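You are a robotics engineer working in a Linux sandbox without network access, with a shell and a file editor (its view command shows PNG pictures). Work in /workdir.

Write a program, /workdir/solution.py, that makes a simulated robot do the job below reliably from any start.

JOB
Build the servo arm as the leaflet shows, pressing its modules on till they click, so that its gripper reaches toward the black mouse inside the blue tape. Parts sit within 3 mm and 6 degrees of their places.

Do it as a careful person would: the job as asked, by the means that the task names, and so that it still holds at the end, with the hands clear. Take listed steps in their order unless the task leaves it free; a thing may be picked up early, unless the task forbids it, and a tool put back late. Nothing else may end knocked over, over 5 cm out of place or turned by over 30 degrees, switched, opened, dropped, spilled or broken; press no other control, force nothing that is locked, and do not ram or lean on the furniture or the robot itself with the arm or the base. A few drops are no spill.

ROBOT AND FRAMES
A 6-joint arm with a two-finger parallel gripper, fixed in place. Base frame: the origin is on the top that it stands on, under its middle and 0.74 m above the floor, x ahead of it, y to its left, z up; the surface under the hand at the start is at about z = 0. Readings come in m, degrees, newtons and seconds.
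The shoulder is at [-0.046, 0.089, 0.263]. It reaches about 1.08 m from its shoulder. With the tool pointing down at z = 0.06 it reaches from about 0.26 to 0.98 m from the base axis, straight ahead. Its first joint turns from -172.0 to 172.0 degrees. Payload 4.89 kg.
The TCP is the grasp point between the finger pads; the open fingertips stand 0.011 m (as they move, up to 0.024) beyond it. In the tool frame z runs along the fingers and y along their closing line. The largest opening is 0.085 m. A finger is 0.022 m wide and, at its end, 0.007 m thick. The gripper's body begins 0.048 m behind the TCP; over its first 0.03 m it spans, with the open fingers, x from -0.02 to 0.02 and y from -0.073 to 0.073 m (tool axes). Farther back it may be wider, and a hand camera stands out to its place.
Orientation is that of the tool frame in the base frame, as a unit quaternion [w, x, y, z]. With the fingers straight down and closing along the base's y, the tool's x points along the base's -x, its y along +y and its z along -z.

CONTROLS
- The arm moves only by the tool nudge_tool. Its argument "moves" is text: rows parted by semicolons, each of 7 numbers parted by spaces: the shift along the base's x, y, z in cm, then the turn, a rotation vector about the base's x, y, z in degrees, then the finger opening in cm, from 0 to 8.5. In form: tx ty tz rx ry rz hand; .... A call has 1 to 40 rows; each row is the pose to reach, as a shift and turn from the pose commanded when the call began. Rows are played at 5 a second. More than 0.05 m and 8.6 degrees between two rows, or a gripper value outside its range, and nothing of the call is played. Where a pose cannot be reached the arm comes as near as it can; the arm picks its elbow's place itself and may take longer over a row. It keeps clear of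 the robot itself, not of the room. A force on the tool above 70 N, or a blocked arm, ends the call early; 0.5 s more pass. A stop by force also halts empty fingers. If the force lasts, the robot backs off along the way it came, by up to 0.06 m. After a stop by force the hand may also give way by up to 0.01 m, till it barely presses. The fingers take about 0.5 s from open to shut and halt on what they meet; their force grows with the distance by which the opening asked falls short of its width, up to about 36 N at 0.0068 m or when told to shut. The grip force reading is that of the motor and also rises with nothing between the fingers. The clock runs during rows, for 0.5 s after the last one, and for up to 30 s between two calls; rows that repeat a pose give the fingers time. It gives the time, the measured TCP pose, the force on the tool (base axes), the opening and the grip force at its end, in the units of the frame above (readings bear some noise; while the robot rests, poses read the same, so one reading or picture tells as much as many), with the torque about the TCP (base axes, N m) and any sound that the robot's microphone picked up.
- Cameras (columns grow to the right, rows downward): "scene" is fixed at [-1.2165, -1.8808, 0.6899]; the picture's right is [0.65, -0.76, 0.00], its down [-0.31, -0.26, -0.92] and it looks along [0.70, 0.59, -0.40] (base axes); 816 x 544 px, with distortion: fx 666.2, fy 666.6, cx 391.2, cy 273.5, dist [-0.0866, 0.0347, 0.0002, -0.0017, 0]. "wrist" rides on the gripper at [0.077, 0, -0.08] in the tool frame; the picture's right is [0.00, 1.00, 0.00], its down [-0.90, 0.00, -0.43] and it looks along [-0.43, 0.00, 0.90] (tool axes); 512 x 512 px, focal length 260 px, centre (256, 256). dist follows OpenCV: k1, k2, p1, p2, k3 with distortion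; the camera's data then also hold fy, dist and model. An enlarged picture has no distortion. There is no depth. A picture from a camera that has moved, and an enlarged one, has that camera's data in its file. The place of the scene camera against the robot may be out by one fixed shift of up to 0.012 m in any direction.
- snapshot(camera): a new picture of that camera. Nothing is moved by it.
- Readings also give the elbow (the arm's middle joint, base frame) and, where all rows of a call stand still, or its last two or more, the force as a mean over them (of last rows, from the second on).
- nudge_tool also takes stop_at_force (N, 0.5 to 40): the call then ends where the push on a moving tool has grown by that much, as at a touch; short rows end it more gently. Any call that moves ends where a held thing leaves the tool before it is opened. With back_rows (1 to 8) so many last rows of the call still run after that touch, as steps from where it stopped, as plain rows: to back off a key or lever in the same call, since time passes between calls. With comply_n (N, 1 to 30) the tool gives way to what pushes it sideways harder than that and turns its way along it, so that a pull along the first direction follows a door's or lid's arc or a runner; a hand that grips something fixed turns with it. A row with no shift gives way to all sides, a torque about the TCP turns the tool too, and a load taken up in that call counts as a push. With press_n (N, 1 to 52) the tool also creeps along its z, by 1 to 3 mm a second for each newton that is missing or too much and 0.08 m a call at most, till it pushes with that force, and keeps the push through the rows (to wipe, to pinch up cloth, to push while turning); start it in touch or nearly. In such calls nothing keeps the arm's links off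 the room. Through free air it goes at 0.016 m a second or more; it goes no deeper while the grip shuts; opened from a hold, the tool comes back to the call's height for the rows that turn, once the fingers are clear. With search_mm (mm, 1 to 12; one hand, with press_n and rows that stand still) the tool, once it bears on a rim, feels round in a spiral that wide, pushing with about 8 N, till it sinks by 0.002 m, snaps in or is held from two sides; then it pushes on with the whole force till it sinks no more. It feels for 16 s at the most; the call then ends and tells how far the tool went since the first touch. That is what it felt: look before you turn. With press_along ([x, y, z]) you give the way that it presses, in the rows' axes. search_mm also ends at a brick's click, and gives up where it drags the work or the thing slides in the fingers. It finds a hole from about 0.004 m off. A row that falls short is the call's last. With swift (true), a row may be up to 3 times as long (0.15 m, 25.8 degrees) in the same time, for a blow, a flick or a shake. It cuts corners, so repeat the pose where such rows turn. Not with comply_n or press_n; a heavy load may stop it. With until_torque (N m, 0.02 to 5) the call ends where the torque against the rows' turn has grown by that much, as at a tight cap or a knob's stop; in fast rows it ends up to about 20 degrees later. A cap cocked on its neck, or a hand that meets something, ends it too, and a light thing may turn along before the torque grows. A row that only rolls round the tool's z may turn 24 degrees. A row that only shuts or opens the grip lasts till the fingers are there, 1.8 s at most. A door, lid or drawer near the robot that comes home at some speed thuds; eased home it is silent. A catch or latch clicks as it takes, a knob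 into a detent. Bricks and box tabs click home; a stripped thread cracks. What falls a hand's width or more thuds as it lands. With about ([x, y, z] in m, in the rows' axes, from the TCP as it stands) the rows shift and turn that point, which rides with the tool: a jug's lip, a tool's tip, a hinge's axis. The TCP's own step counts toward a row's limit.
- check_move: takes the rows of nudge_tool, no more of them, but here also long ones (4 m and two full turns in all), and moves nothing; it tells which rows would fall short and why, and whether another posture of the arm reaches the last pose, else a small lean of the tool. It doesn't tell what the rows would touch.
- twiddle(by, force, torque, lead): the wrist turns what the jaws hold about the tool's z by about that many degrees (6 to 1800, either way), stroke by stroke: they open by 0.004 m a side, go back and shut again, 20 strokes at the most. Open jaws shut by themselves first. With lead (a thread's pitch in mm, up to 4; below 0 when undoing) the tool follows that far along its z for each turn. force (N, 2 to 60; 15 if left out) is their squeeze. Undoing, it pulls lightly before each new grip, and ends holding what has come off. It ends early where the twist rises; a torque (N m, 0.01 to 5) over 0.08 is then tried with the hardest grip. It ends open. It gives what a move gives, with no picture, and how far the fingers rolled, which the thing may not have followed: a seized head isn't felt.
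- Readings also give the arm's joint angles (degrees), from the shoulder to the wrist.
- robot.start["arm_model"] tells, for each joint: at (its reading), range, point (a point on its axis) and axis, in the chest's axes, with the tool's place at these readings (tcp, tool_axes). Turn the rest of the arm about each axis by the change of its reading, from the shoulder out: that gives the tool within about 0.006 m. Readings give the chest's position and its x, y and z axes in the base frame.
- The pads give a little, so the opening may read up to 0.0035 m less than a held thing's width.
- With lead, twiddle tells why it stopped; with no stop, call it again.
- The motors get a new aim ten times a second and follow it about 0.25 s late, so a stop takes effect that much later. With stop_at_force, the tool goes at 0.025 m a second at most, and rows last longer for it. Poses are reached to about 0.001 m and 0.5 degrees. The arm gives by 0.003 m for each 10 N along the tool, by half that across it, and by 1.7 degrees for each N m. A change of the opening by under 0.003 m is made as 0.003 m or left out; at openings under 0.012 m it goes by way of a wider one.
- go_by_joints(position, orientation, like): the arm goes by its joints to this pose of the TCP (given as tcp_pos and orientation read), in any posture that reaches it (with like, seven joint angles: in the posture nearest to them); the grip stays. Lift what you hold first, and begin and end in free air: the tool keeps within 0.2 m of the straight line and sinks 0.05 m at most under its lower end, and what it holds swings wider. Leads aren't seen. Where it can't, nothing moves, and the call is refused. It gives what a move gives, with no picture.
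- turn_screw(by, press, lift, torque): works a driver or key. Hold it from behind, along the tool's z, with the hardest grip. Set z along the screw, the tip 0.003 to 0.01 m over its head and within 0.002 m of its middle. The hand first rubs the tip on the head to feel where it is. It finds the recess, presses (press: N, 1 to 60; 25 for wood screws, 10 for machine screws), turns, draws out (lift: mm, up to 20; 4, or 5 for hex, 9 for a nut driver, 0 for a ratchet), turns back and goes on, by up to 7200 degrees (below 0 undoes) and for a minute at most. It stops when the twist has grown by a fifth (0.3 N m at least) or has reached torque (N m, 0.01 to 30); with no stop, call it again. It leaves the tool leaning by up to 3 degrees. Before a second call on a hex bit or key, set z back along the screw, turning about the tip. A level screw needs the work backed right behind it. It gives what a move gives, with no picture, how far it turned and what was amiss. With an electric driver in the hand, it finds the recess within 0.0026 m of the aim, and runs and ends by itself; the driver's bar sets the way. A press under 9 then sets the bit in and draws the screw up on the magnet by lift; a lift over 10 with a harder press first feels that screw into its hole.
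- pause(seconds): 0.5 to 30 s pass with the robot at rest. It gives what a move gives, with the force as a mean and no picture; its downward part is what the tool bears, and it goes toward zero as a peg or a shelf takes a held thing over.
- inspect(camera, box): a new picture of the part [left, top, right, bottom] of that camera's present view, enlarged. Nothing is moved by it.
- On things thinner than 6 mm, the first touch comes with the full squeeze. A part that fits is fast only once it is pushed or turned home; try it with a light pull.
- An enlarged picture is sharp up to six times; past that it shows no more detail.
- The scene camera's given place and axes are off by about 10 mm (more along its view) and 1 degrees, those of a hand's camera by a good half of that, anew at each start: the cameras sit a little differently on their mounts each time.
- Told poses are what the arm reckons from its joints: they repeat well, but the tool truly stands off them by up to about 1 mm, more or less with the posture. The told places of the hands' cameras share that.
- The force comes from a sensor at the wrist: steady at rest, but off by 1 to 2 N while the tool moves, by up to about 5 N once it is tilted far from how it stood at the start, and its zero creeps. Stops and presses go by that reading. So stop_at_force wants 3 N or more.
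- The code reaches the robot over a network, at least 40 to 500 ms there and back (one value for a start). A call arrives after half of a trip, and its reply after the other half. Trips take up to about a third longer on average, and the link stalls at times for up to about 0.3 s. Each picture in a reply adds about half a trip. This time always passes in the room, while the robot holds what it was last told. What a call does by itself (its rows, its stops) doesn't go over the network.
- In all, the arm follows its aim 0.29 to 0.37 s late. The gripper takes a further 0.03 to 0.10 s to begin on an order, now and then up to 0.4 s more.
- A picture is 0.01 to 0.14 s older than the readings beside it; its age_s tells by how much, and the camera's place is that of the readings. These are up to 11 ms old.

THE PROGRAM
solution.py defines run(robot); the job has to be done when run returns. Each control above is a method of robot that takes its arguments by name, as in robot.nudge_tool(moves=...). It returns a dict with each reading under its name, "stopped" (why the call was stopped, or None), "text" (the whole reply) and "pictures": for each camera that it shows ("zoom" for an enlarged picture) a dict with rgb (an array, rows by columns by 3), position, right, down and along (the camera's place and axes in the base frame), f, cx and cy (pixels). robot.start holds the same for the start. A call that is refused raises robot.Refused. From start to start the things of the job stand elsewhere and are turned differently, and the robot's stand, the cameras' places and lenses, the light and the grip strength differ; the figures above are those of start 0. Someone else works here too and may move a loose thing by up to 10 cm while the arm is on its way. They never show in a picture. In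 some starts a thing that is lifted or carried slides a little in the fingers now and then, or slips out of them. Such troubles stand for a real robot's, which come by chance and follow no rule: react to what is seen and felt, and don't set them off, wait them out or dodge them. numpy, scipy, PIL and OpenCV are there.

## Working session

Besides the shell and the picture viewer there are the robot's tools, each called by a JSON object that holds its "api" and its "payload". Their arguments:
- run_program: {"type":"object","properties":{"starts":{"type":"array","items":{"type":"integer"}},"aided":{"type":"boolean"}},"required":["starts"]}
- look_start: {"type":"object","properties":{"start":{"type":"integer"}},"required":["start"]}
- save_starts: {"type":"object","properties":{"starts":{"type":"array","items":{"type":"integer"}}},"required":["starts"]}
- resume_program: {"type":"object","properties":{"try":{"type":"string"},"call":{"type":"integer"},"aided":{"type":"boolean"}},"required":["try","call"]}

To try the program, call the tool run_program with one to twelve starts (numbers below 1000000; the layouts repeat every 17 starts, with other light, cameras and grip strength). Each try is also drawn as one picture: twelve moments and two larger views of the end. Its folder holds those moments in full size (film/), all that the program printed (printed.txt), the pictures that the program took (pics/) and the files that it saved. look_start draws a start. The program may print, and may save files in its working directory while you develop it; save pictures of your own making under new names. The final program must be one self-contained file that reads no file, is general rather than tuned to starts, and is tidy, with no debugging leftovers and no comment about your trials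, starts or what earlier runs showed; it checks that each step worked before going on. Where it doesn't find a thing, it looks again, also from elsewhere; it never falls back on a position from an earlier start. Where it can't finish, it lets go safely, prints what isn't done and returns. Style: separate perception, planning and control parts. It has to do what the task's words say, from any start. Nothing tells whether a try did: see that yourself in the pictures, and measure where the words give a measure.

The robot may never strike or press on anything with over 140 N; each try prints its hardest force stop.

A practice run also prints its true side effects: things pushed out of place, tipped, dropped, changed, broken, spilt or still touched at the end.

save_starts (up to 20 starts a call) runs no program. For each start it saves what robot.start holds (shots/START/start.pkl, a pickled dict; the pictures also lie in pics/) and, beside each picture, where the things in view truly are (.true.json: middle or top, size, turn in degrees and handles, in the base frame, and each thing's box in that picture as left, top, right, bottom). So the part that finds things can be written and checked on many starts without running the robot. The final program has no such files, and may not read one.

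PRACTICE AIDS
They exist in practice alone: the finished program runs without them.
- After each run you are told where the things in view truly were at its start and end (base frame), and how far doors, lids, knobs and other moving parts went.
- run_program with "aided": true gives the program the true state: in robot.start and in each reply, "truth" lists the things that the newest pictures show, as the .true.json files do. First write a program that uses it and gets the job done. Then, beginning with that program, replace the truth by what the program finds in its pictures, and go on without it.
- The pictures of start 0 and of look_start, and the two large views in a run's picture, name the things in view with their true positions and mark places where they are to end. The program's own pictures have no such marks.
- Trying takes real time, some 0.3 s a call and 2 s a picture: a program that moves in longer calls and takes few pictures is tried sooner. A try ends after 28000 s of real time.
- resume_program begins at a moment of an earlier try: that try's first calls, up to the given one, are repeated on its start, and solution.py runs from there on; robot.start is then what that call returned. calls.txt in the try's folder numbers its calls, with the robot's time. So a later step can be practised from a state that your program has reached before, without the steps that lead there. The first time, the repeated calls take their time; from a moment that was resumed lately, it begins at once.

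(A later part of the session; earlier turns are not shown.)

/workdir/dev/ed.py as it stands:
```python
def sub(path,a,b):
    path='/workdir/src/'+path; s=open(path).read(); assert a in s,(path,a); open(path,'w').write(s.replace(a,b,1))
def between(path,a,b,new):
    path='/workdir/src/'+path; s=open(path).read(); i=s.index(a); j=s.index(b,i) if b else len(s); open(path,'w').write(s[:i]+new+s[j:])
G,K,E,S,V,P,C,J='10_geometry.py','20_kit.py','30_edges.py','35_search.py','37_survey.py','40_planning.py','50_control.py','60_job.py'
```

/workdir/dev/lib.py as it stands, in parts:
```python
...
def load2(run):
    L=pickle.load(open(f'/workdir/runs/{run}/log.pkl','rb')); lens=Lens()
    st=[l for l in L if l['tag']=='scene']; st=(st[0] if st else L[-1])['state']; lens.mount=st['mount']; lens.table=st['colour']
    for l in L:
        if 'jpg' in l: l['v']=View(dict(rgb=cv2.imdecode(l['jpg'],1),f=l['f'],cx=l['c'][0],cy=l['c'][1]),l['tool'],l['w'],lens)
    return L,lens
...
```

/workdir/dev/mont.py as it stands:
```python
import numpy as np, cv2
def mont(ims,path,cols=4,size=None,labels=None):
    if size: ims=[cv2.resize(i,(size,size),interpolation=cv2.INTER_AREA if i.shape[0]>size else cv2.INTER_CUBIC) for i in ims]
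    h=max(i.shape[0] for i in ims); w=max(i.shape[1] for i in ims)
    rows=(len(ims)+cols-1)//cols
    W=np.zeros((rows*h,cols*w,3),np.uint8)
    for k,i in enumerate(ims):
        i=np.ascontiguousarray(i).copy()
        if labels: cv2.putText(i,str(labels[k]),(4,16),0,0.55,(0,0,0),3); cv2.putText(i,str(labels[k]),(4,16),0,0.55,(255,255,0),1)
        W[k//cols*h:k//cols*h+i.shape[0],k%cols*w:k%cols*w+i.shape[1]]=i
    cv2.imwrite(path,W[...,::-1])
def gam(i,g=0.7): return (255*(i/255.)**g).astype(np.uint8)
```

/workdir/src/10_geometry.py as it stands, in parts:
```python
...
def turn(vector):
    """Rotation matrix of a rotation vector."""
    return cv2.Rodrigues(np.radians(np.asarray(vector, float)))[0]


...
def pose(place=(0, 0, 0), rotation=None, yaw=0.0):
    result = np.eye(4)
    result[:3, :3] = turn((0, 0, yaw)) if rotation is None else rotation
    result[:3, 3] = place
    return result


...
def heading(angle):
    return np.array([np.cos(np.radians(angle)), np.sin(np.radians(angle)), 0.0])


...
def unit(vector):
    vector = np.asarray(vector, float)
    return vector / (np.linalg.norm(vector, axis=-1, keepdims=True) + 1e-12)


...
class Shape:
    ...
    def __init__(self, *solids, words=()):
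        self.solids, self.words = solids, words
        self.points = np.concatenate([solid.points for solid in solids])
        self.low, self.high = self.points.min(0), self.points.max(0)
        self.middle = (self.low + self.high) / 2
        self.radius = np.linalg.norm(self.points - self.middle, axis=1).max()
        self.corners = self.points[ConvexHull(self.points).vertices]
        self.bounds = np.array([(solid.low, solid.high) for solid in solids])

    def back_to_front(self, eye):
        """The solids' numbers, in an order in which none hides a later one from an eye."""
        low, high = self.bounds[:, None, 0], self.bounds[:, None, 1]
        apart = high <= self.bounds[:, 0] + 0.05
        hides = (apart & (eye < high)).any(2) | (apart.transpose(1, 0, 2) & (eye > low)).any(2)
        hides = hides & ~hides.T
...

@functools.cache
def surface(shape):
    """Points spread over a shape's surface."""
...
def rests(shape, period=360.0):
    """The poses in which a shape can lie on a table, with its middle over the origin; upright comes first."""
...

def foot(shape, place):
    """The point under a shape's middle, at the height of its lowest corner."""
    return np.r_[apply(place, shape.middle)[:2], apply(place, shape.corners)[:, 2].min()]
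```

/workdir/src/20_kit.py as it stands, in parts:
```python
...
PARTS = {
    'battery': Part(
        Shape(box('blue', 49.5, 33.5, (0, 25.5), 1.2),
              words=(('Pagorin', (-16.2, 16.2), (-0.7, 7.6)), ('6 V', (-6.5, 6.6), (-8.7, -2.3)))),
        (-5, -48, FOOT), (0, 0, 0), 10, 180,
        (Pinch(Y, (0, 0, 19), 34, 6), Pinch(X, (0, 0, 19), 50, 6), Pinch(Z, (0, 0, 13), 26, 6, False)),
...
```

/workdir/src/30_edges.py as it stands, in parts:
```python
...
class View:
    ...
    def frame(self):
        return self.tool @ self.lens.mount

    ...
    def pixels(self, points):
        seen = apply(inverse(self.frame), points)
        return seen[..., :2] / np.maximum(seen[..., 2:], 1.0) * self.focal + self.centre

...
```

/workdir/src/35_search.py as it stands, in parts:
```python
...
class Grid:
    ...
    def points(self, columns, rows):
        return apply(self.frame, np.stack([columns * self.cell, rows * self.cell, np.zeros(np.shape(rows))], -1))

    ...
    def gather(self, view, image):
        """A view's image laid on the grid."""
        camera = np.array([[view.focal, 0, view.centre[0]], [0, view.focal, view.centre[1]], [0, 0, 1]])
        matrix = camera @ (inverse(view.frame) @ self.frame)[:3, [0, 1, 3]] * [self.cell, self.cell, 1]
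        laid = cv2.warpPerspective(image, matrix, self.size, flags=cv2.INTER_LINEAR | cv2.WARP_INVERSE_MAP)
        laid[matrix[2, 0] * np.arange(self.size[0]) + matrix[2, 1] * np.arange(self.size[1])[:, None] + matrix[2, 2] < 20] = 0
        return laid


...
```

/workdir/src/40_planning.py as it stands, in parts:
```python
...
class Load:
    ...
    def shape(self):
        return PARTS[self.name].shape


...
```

View /workdir/pics/a.png

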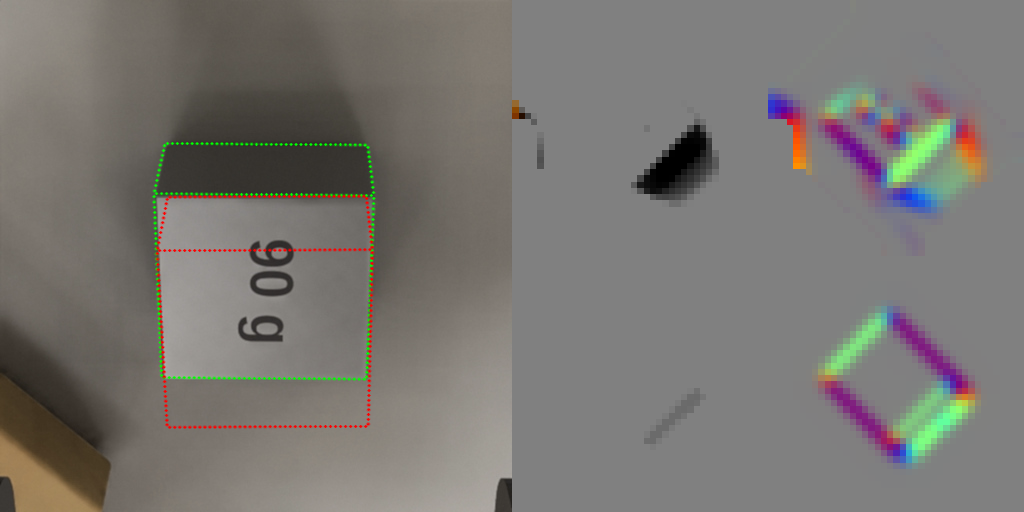

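```bash
cd /workdir && grep -n -A12 "build_in stop" runs/018_start3/printed.txt | cut -c1-220; grep -n -A8 "build_in base" runs/018_start4/printed.txt | cut -c1-250; cat > dev/t16.py <<'E'
exec(open('/workdir/dev/lib.py').read())
for n,P in PARTS.items(): print(n,[tuple(float(x) for x in r[2,:3].round(2)+0) for r in rests(P.shape,P.period)])
L,lens=load2('018_start3'); n='stop button'; P=PARTS[n]
ls=[l for l in L if l.get('tag')=='look_round'][:3]
ims=[]
for l in ls:
    v=l['v']; o=l['truth'][n]; p=v.pixels(np.array(o['centre'])*1000).astype(int); print(o)
    ims.append(cv2.getRectSubPix(v.rgb,(110,110),(float(p[0]),float(p[1]))))
mont(ims,'pics/a.png',3,340)
E
python dev/t16.py
```

```text
24:[141 258s] build_in stop button
25-[144 264s]    examine stop button 0.96 [ 0.41 -0.44 -0.02] [ 0. -0.  0.] (0.1s)
26-[152 276s]    fit_mate [1.] [ 0.48 -0.48  0.31] [-0.    0.01  0.04] (0.1s)
27-[154 281s]       {'stop_at_force': 5} h 8.5 [ 0.03 -0.21] F [-0.1 -0.6  1.1] Tz 0.0 w 30.0 ['stopped in row 8: touch']
28-[155 283s]       {'press_n': 6} h 8.7 [-0.37 -0.11] F [-1.7 -0.5  6.6] Tz -0.06 w 30.0 []
29-[156 285s]       {'press_n': 6} h 9.3 [-0.27  0.09] F [-1.6 -0.6  6.3] Tz -0.03 w 30.0 []
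30-[157 287s]       {'press_n': 6} h 9.5 [-0.37  0.09] F [-1.7 -0.8  6.4] Tz -0.02 w 30.0 []
31-[158 289s]       {'press_n': 6} h 9.6 [-0.37  0.09] F [-0.8 -0.7  4. ] Tz -0.01 w 30.0 []
32-[159 291s]       {'press_n': 6} h 9.5 [-0.37  0.19] F [-1.8 -1.   6.6] Tz -0.01 w 30.0 []
33-[160 293s]       {'press_n': 6} h 9.4 [-0.37  0.19] F [-1.1 -0.5  4.1] Tz 0.0 w 30.0 []
34-[161 295s]       {'press_n': 6} h 9.1 [-0.37  0.19] F [-0.7 -0.8  3.6] Tz 0.0 w 30.0 []
35-[162 297s]       {'press_n': 6} h 8.5 [-0.47  0.19] F [-1.4  1.1  4. ] Tz 0.0 w 30.0 []
36-[163 299s]       {'press_n': 6} h 8.0 [-0.47  0.19] F [-2.3  1.2  6.9] Tz 0.0 w 30.0 []
39:[287 510s] build_in base servo
40-[290 516s]    examine base servo 0.88 [-0.67  0.01 -0.02] [0.   0.   0.07] (0.2s)
41-[295 525s]       {}  [ 801.3 -301.8   76.5] F [ 0.8 -0.8 -0.6] Tz 0.0 w 0.0 ['stopped in row 4: the held thing left the tool']
42-the arm stopped on its way: stopped in row 4: the held thing left the tool; the commanded pose is now the measured one; trying again
43-[295 525s] recover
44-[296 526s] find_again base servo
45-[299 530s]    TRUTH moved base servo [0.802, -0.302, 0.024] -> [0.781, -0.3, 0.01] -59.0 90
46-[305 535s]    seek base servo 0.84 [ 801.5  -288.32    9.18] up [0. 1. 0.] (3.5s)
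47-[305 535s]    plan_remedy base servo lean 30 room 6.3 from [ 801.5  -288.32    9.18] to [ 824.07 -316.03   -0.52] up [0. 0. 1.] (2.1s)
battery [(0.0, 0.0, 1.0), (0.0, 0.0, -1.0), (0.0, -1.0, 0.0), (1.0, 0.0, 0.0)]
mouse [(0.0, 0.0, 1.0), (0.1, 0.0, -1.0), (0.04, -0.96, -0.28), (0.04, 0.96, -0.28)]
stop button [(0.0, 0.0, 1.0), (-0.77, -0.63, 0.0), (0.0, 0.0, -1.0)]
controller [(0.0, 0.0, 1.0), (0.13, 0.0, -0.99), (0.0, -1.0, 0.0), (0.0, 0.83, -0.56), (0.06, -0.81, -0.58), (0.0, 1.0, 0.0), (-1.0, 0.0, 0.0), (1.0, 0.0, 0.0)]
base servo [(0.0, 0.0, 1.0), (0.0, -1.0, 0.0), (0.0, 1.0, 0.0), (0.4, 0.0, -0.92), (-0.96, 0.0, 0.27), (0.96, 0.0, 0.27), (-0.84, 0.0, -0.55)]
turntable [(0.0, 0.0, 1.0), (0.0, 0.0, -1.0), (-1.0, 0.1, 0.0), (-0.63, 0.77, 0.0), (-0.1, -1.0, 0.0), (0.63, 0.77, 0.0)]
shoulder servo [(0.0, 0.0, 1.0), (0.99, 0.0, -0.15), (0.0, 1.0, 0.0), (0.0, -1.0, 0.0), (-0.66, 0.0, 0.75), (-0.54, 0.0, -0.84), (-1.0, 0.0, 0.0), (-0.37, 0.44, -0.82), (-0.37, -0.44, -0.82)]
upper arm link [(0.0, 0.0, 1.0), (-1.0, 0.0, 0.0), (0.0, 1.0, 0.0), (0.0, 0.0, -1.0)]
elbow servo [(0.0, 0.0, 1.0), (0.99, 0.0, -0.15), (0.0, 1.0, 0.0), (0.0, -1.0, 0.0), (-0.66, 0.0, 0.75), (-0.54, 0.0, -0.84), (-1.0, 0.0, 0.0), (-0.37, 0.44, -0.82), (-0.37, -0.44, -0.82)]
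forearm [(0.0, 0.0, 1.0), (0.0, 1.0, 0.0), (0.0, -1.0, 0.0), (0.0, -0.87, -0.49), (0.0, 0.87, -0.49), (0.0, 0.0, -1.0)]
counterweight [(0.0, 0.0, 1.0), (0.0, 0.0, -1.0), (0.0, 1.0, 0.0)]
wrist servo [(0.0, 0.0, 1.0), (0.0, 1.0, 0.0), (0.0, -1.0, 0.0), (-0.84, 0.0, 0.55), (0.89, 0.0, -0.45), (-0.64, 0.64, 0.42), (-0.64, -0.64, 0.42), (-0.29, 0.0, -0.96)]
gripper [(0.0, 0.0, 1.0), (1.0, 0.0, 0.03), (0.0, 0.98, -0.18), (0.57, -0.81, -0.15), (0.57, 0.81, -0.15), (0.0, 0.0, -1.0)]
camera [(0.0, 0.0, 1.0), (-1.0, 0.0, 0.0), (0.0, 1.0, 0.0), (0.0, -1.0, 0.0), (0.0, 0.0, -1.0), (0.87, 0.0, 0.49), (1.0, 0.0, 0.0), (0.66, 0.75, 0.0), (0.66, -0.75, 0.0)]
{'name': 'red stop button', 'centre': [0.47, 0.054, 0.013], 'size': [0.03, 0.03, 0.026], 'yaw': -8.0, 'tilt': 0, 'foot_top_z': [0.0, 0.026]}
{'name': 'red stop button', 'centre': [0.47, 0.054, 0.013], 'size': [0.03, 0.03, 0.026], 'yaw': -8.0, 'tilt': 0, 'foot_top_z': [0.0, 0.026]}
{'name': 'red stop button', 'centre': [0.47, 0.054, 0.013], 'size': [0.03, 0.03, 0.026], 'yaw': -8.0, 'tilt': 0, 'foot_top_z': [0.0, 0.026]}
```

View /workdir/pics/a.png

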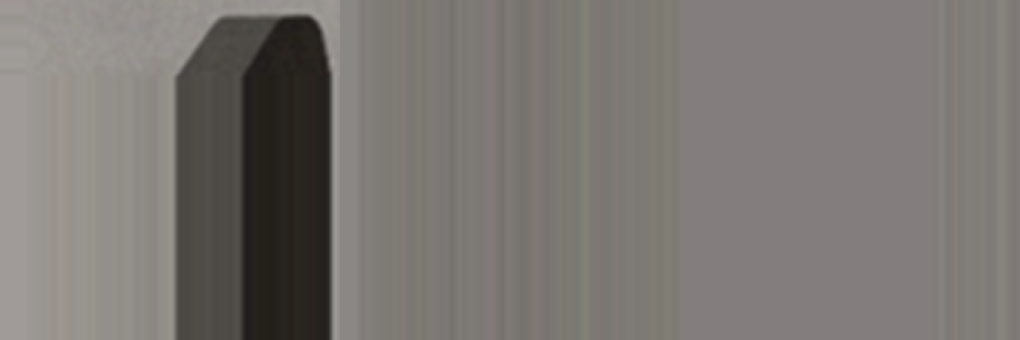

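```bash
cd /workdir && sed -n '24,$p' runs/018_start3/printed.txt | tail -n +10 | cut -c1-220; cat > dev/t16.py <<'E'
exec(open('/workdir/dev/lib.py').read())
L,lens=load2('018_start3'); n='stop button'; P=PARTS[n]
ls=[l for l in L if l.get('tag')=='look_round' and l['call']>164][:6]
ims=[]
for l in ls:
    v=l['v']; o=l['truth'][n]; p=v.pixels(np.array(o['centre'])*1000).astype(int); 
    ims.append(cv2.getRectSubPix(v.rgb,(130,130),(float(p[0]),float(p[1]))))
print(o)
mont(ims,'pics/a.png',3,340)
E
python dev/t16.py
```

```text
[160 293s]       {'press_n': 6} h 9.4 [-0.37  0.19] F [-1.1 -0.5  4.1] Tz 0.0 w 30.0 []
[161 295s]       {'press_n': 6} h 9.1 [-0.37  0.19] F [-0.7 -0.8  3.6] Tz 0.0 w 30.0 []
[162 297s]       {'press_n': 6} h 8.5 [-0.47  0.19] F [-1.4  1.1  4. ] Tz 0.0 w 30.0 []
[163 299s]       {'press_n': 6} h 8.0 [-0.47  0.19] F [-2.3  1.2  6.9] Tz 0.0 w 30.0 []
[164 301s]       {'press_n': 6} h 6.7 [-0.67 -0.11] F [-0.9 -0.1  4.1] Tz -0.3 w 30.0 []
[165 304s]       {'press_n': 6} h 6.2 [-0.77 -0.11] F [-2.  -0.2  6.7] Tz -0.32 w 30.0 []
[166 305s]       {'press_n': 10} h 6.1 [-0.67 -0.21] F [-5.4 -1.7 10.1] Tz -0.27 w 30.0 []
[170 313s]       {} h 45.3 [ 0.25 -0.35] F [ 0.  -0.8  0.7] Tz 0.0 w 0.0 ['stopped in row 17: the held thing left the tool']
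the arm stopped on its way: stopped in row 17: the held thing left the tool; the commanded pose is now the measured one; trying again
[170 313s] recover
[171 314s] find_again stop button
[180 326s]    seek stop button 0.33 [613.29 263.98  40.35] up [-0. -0. -1.] (1.8s)
[189 337s]    seek stop button 0.00  (3.1s)
[198 355s]    seek stop button 0.50 [197.88 248.07  -0.14] up [0. 0. 1.] (3.4s)
[207 376s]    seek stop button 0.00  (2.7s)
the stop button was not found; trying again
[207 376s] recover
[209 383s] find_again stop button
[218 397s]    seek stop button 0.34 [611.23 264.78  40.1 ] up [ 0.  0. -1.] (1.7s)
[227 408s]    seek stop button 0.00  (3.0s)
[236 426s]    seek stop button 0.50 [197.69 247.53   0.16] up [-0.  0.  1.] (3.1s)
[245 447s]    seek stop button 0.00  (2.7s)
the stop button was not found; trying again
[245 447s] recover
[247 453s] find_again stop button
[256 467s]    seek stop button 0.32 [601.86 270.97  28.65] up [-0.77 -0.63 -0.  ] (1.5s)
[265 478s]    seek stop button 0.00  (2.9s)
[274 496s]    seek stop button 0.50 [201.64 244.96  14.7 ] up [-0.77 -0.63 -0.  ] (3.4s)
[283 517s]    seek stop button 0.00  (2.5s)
the stop button was not found; trying again
[283 517s] recover
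[285 523s] find_again stop button
[294 538s]    seek stop button 0.34 [612.43 263.86  40.21] up [-0. -0. -1.] (1.5s)
[303 548s]    seek stop button 0.00  (2.8s)
[312 566s]    seek stop button 0.52 [196.67 247.48   0.25] up [ 0. -0.  1.] (3.2s)
[321 587s]    seek stop button 0.00  (2.7s)
the stop button was not found; trying again
[321 587s] recover
[323 594s] find_again stop button
[332 608s]    seek stop button 0.36 [613.15 263.68  40.33] up [ 0.  0. -1.] (1.6s)
[341 619s]    seek stop button 0.00  (3.4s)
[350 637s]    seek stop button 0.51 [197.39 249.27  -0.5 ] up [-0. -0.  1.] (3.0s)
[359 658s]    seek stop button 0.00  (2.5s)
the stop button was not found; trying again
[359 658s] recover
[361 664s] find_again stop button
[370 678s]    seek stop button 0.36 [612.99 263.53  40.34] up [ 0. -0. -1.] (1.6s)
[379 690s]    seek stop button 0.00  (3.4s)
[388 708s]    seek stop button 0.53 [197.86 248.94  -0.57] up [-0.  0.  1.] (3.2s)
[397 729s]    seek stop button 0.00  (2.6s)
the stop button was not found; trying again
[397 729s] recover
[399 735s] find_again stop button
[408 749s]    seek stop button 0.35 [612.74 263.7   40.24] up [-0.  0. -1.] (1.5s)
[417 760s]    seek stop button 0.00  (2.9s)
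[426 778s]    seek stop button 0.53 [200.15 244.88  14.75] up [-0.77 -0.63 -0.  ] (4.5s)
[435 800s]    seek stop button 0.00  (3.8s)
the stop button was not found; trying again
[435 800s] recover
[437 808s] find_again stop button
[446 822s]    seek stop button 0.36 [612.11 263.95  40.25] up [-0.  0. -1.] (2.3s)
[455 834s]    seek stop button 0.00  (3.6s)
[464 853s]    seek stop button 0.49 [198.1  249.41  -0.46] up [ 0. -0.  1.] (4.2s)
[473 875s]    seek stop button 0.00  (2.7s)
the stop button was not found; trying again
[473 875s] recover
[475 881s] find_again stop button
[484 895s]    seek stop button 0.35 [613.19 263.48  40.35] up [ 0.  0. -1.] (1.4s)
[493 906s]    seek stop button 0.00  (3.0s)
[502 924s]    seek stop button 0.51 [197.4  247.33   0.2 ] up [-0.  0.  1.] (3.6s)
[511 945s]    seek stop button 0.00  (2.6s)
the stop button was not found; trying again
[511 945s] recover
Stopped: the stop button could not be built in.
[513 952s] withdraw
Not built in: stop button, controller, base servo, turntable, shoulder servo, upper arm link, elbow servo, forearm, counterweight, wrist servo, gripper, camera
[515 956s] end cpu 203
{'name': 'red stop button', 'centre': [0.612, 0.265, 0.029], 'size': [0.03, 0.03, 0.026], 'yaw': -124.0, 'tilt': 149, 'foot_top_z': [0.008, 0.051]}
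```

View /workdir/pics/a.png

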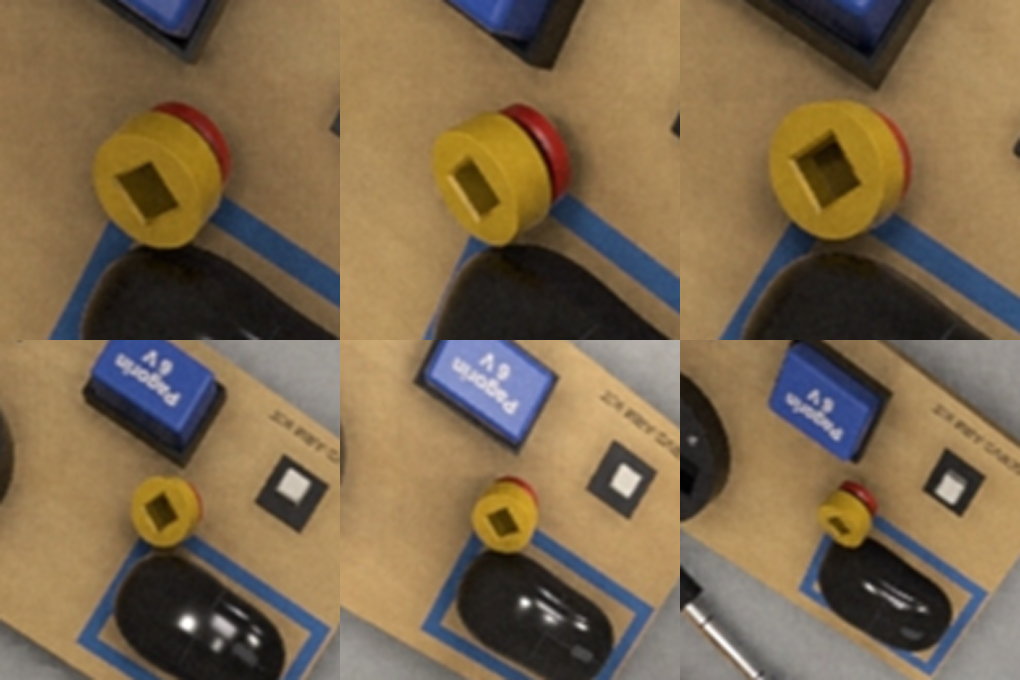

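```bash
cd /workdir && cp -r src dev/src_018 && cat > /tmp/e.py <<'E'
exec(open('/workdir/dev/ed.py').read())
sub(G,"""        self.bounds = np.array([(solid.low, solid.high) for solid in solids])
""","""        self.bounds = np.array([(solid.low, solid.high) for solid in solids])

    @functools.cached_property
    def centroid(self):
        volumes = [ConvexHull(solid.points).volume for solid in self.solids]
        return np.average([solid.points.mean(0) for solid in self.solids], axis=0, weights=volumes)
""")
between(G,"@functools.cache\ndef rests","def foot(",'''def directions(count):
    """Unit vectors spread evenly over the sphere."""
    heights = 1 - (2 * np.arange(count) + 1) / count
    return np.array([np.sqrt(1 - z ** 2) * heading(137.508 * k) + (0, 0, z) for k, z in enumerate(heights)])


def angle_between(first, second):
    return np.degrees(np.arccos(np.clip((first * second).sum(-1), -1, 1)))


def settle(shape, ups):
    """Lets a shape topple from some attitudes till it rests; each is given as the way up in the shape's frame."""
    arms = shape.centroid - shape.corners
    for step in np.r_[np.full(70, 0.035), np.geomspace(0.035, 0.0005, 40)]:
        arm = arms[(ups @ arms.T).argmax(1)]
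        ups = unit(ups - step * unit(arm - ups * (arm * ups).sum(1, keepdims=True)))
    return ups


def laid(shape, up):
    """The pose of a shape on a table with one of its directions up, and its middle over the origin."""
    lay = Rotation.align_vectors([(0, 0, 1)], [up])[0].as_matrix()
    return pose((*-(lay @ shape.middle)[:2], -(shape.corners @ lay[2]).min()), lay)


def unlike(ups, period, apart):
    """Thins directions out, counting those as the same that a turn by the period brings together."""
    spins, kept = np.array([turn((0, 0, angle)) for angle in np.arange(0, 360, period)]), []
    for up in ups:
        if all(angle_between(spins @ up, other).min() > apart for other in kept):
            kept.append(up)
    return kept


@functools.cache
def rests(shape, period=360.0):
    """The poses in which a shape is likely to lie on a table; upright comes first."""
    ends = settle(shape, directions(600))
    shares = (ends @ ends.T > 0.99).mean(1)
    likely = [ends[k] for k in np.argsort(-shares) if shares[k] > 0.012]
    return [laid(shape, up) for up in unlike([np.array([0, 0, 1.0])] + likely, period, 20)]


''')
E
python /tmp/e.py; sed -i 's/\blaid = /flat = /; s/laid\[/flat[/g; s/return laid$/return flat/; s/in laid\b/in flat/g' src/35_search.py src/37_survey.py; grep -n "laid\|flat" src/3*.py; cat > dev/t16.py <<'E'
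exec(open('/workdir/dev/lib.py').read())
import time
for n,P in PARTS.items():
    t=time.time(); R=rests(P.shape,P.period); e=settle(P.shape,directions(600))
    print(n,[(*[float(x) for x in r[2,:3].round(2)+0],int(100*(e@r[2,:3]>.97).mean())) for r in R],round(time.time()-t,2))
E
python dev/t16.py
```

```text
src/35_search.py:48:        """A view's image laid on the grid."""
src/35_search.py:51:        flat = cv2.warpPerspective(image, matrix, self.size, flags=cv2.INTER_LINEAR | cv2.WARP_INVERSE_MAP)
src/35_search.py:52:        flat[matrix[2, 0] * np.arange(self.size[0]) + matrix[2, 1] * np.arange(self.size[1])[:, None] + matrix[2, 2] < 20] = 0
src/35_search.py:53:        return flat
src/35_search.py:172:        flat = [Grid(turned @ grid.frame, grid.cell, grid.size).gather(view, view.smooth[..., 0])[2:-2, 2:-2] for view in views]
src/35_search.py:173:        flat = [cv2.GaussianBlur(image - cv2.GaussianBlur(image, (0, 0), 12), (0, 0), 1.2) for image in flat]
src/35_search.py:174:        options.append((np.mean([np.abs(cv2.matchTemplate(image, sheet, cv2.TM_CCOEFF_NORMED)).max() for image in flat]), turned))
src/37_survey.py:66:        """Points on the surface of all that is none of the given things. Wide patches are taken to be flat."""
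src/37_survey.py:155:        flat = np.array([grid.gather(view, image) for view, image in zip(views, prints)])
src/37_survey.py:156:        count = flat[..., 1].sum(0)
src/37_survey.py:157:        agreed = (flat[..., 0].sum(0) ** 2 - (flat[..., 0] ** 2).sum(0)) / (count * (count - 1) + 4)
src/37_survey.py:160:        for column in np.flatnonzero(profile == ndimage.maximum_filter(profile, width)):
battery [(0.0, 0.0, 1.0, 24), (0.0, 0.11, -0.99, 24), (0.0, 1.0, 0.0, 15), (1.0, 0.0, 0.0, 7)] 0.06
mouse [(0.0, 0.0, 1.0, 31), (0.1, 0.06, -0.99, 44), (0.06, 0.94, -0.34, 6), (0.06, -0.94, -0.34, 6), (0.1, 0.44, -0.89, 5), (0.1, -0.36, -0.93, 4), (0.1, -0.69, -0.72, 2)] 0.07
stop button [(0.0, 0.0, 1.0, 19), (0.0, 0.0, -1.0, 16), (0.47, -0.88, 0.0, 6)] 0.09
controller [(0.0, 0.0, 1.0, 34), (0.13, 0.0, -0.99, 30), (0.0, -1.0, -0.07, 6), (0.0, 1.0, -0.07, 6), (1.0, 0.0, 0.0, 4), (-1.0, 0.0, 0.0, 4), (0.02, -0.91, -0.42, 4), (0.03, 0.75, -0.66, 2)] 0.06
base servo [(0.0, 0.0, 1.0, 10), (0.0, 0.99, 0.1, 33), (0.0, -1.0, -0.08, 33), (0.4, 0.0, -0.92, 6), (-0.96, 0.0, 0.27, 5), (0.96, 0.0, 0.27, 5), (-0.84, 0.0, -0.55, 3)] 0.07
turntable [(0.0, 0.0, 1.0, 37), (0.0, 0.0, -1.0, 17), (-0.4, 0.0, -0.92, 11)] 0.06
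shoulder servo [(0.0, 0.0, 1.0, 11), (0.99, 0.0, -0.15, 19), (-0.54, 0.0, -0.84, 11), (0.0, -1.0, 0.0, 16), (0.0, 1.0, 0.0, 16), (-0.66, 0.0, 0.75, 8), (-1.0, 0.0, 0.0, 6), (0.0, -0.61, -0.79, 2), (0.0, 0.61, -0.79, 2), (-0.43, 0.33, -0.84, 1)] 0.08
upper arm link [(0.0, 0.0, 1.0, 4), (-0.99, 0.11, 0.0, 24), (0.0, -1.0, 0.0, 18)] 0.06
elbow servo [(0.0, 0.0, 1.0, 11), (0.99, 0.0, -0.15, 19), (-0.54, 0.0, -0.84, 11), (0.0, -1.0, 0.0, 16), (0.0, 1.0, 0.0, 16), (-0.66, 0.0, 0.75, 8), (-1.0, 0.0, 0.0, 6), (0.0, -0.61, -0.79, 2), (0.0, 0.61, -0.79, 2), (-0.43, 0.33, -0.84, 1)] 0.08
forearm [(0.0, 0.0, 1.0, 19), (0.0, -0.13, -0.99, 11), (0.0, 1.0, -0.03, 11), (0.0, -1.0, 0.1, 11), (-0.01, -0.82, -0.58, 8), (-0.01, 0.82, -0.58, 9), (0.0, 0.91, 0.4, 4), (0.0, -0.7, 0.72, 4), (0.0, -0.39, 0.92, 4), (-0.01, 0.49, -0.87, 4), (-0.01, -0.54, -0.84, 3), (0.0, 0.55, 0.84, 4), (0.0, -0.97, -0.25, 4)] 0.08
counterweight [(0.0, 0.0, 1.0, 25), (0.0, 0.0, -1.0, 26), (-1.0, 0.0, 0.0, 11)] 0.06
wrist servo [(0.0, 0.0, 1.0, 6), (0.0, -1.0, 0.0, 30), (0.0, 1.0, 0.0, 29), (-0.83, 0.07, 0.55, 15), (0.89, 0.0, -0.45, 13), (-0.29, 0.0, -0.96, 2)] 0.07
gripper [(0.0, 0.0, 1.0, 1), (-1.0, 0.0, 0.03, 30), (0.0, -0.98, -0.18, 11), (-0.8, -0.6, -0.09, 2), (-0.81, 0.57, -0.09, 2)] 0.06
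camera [(0.0, 0.0, 1.0, 12), (-1.0, 0.0, 0.0, 20), (0.0, 0.0, -1.0, 15), (0.0, 1.0, 0.0, 14), (0.0, -1.0, 0.0, 14), (0.87, 0.0, 0.49, 9), (0.66, -0.75, 0.0, 4), (0.66, 0.75, 0.0, 4), (1.0, 0.0, 0.0, 3)] 0.07
```

```bash
cd /workdir && cat > /tmp/e.py <<'E'
exec(open('/workdir/dev/ed.py').read())
between(G,"    arms = shape.centroid - shape.corners","def laid(",'''    arms, drift = shape.centroid - shape.corners, np.zeros_like(ups)
    for step in np.r_[np.full(220, 0.03), np.geomspace(0.03, 0.001, 80)]:
        arm = arms[(ups @ arms.T).argmax(1)]
        drift = 0.85 * drift + unit(arm - ups * (arm * ups).sum(1, keepdims=True))
        ups = unit(ups - step * unit(drift))
    return ups


''')
E
python /tmp/e.py; python dev/t16.py
```

```text
battery [(0.0, 0.0, 1.0, 26), (0.0, 0.0, -1.0, 26), (0.0, -1.0, 0.0, 16), (1.0, 0.0, 0.0, 7)] 0.08
mouse [(0.0, 0.0, 1.0, 32), (0.1, 0.0, -1.0, 67)] 0.09
stop button [(0.0, 0.0, 1.0, 19), (0.0, 0.0, -1.0, 16), (0.29, -0.96, 0.0, 6)] 0.1
controller [(0.0, 0.0, 1.0, 37), (0.13, 0.0, -0.99, 35), (0.0, -1.0, 0.0, 6), (0.0, 1.0, 0.0, 6), (-1.0, 0.0, 0.0, 6), (1.0, 0.0, 0.0, 4), (0.0, -0.94, -0.35, 3)] 0.08
base servo [(0.0, 0.0, 1.0, 10), (0.0, -1.0, 0.0, 34), (0.0, 1.0, 0.0, 34), (0.4, 0.0, -0.92, 6), (-0.96, 0.0, 0.27, 5), (0.96, 0.0, 0.27, 5), (-0.84, 0.0, -0.55, 3)] 0.09
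turntable [(0.0, 0.0, 1.0, 37), (0.0, 0.0, -1.0, 39)] 0.08
shoulder servo [(0.0, 0.0, 1.0, 11), (0.99, 0.0, -0.16, 19), (0.0, -1.0, 0.0, 18), (0.0, 1.0, 0.0, 18), (-0.54, 0.0, -0.84, 17), (-0.66, 0.0, 0.75, 8), (-1.0, 0.0, 0.0, 6)] 0.08
upper arm link [(0.0, 0.0, 1.0, 4), (1.0, 0.0, 0.0, 27), (0.0, -1.0, 0.0, 20)] 0.07
elbow servo [(0.0, 0.0, 1.0, 11), (0.99, 0.0, -0.16, 19), (0.0, -1.0, 0.0, 18), (0.0, 1.0, 0.0, 18), (-0.54, 0.0, -0.84, 17), (-0.66, 0.0, 0.75, 8), (-1.0, 0.0, 0.0, 6)] 0.09
forearm [(0.0, 0.0, 1.0, 32), (0.0, 1.0, 0.0, 16), (0.0, -1.0, 0.0, 15), (0.0, 0.0, -1.0, 13), (0.0, -0.87, -0.49, 11), (0.0, 0.87, -0.49, 11)] 0.08
counterweight [(0.0, 0.0, 1.0, 27), (0.0, 0.0, -1.0, 27), (0.0, 1.0, 0.0, 11)] 0.07
wrist servo [(0.0, 0.0, 1.0, 4), (0.0, 1.0, 0.0, 31), (0.0, -1.0, 0.0, 30), (-0.84, 0.0, 0.54, 17), (0.89, 0.0, -0.45, 14), (-0.29, 0.0, -0.96, 2)] 0.08
gripper [(0.0, 0.0, 1.0, 1), (1.0, 0.0, 0.03, 37), (0.0, 0.98, -0.18, 11)] 0.08
camera [(0.0, 0.0, 1.0, 12), (-1.0, 0.0, 0.0, 20), (0.0, -1.0, 0.0, 18), (0.0, 1.0, 0.0, 17), (0.0, 0.0, -1.0, 16), (0.87, 0.0, 0.49, 11), (1.0, 0.0, 0.0, 2)] 0.08
```

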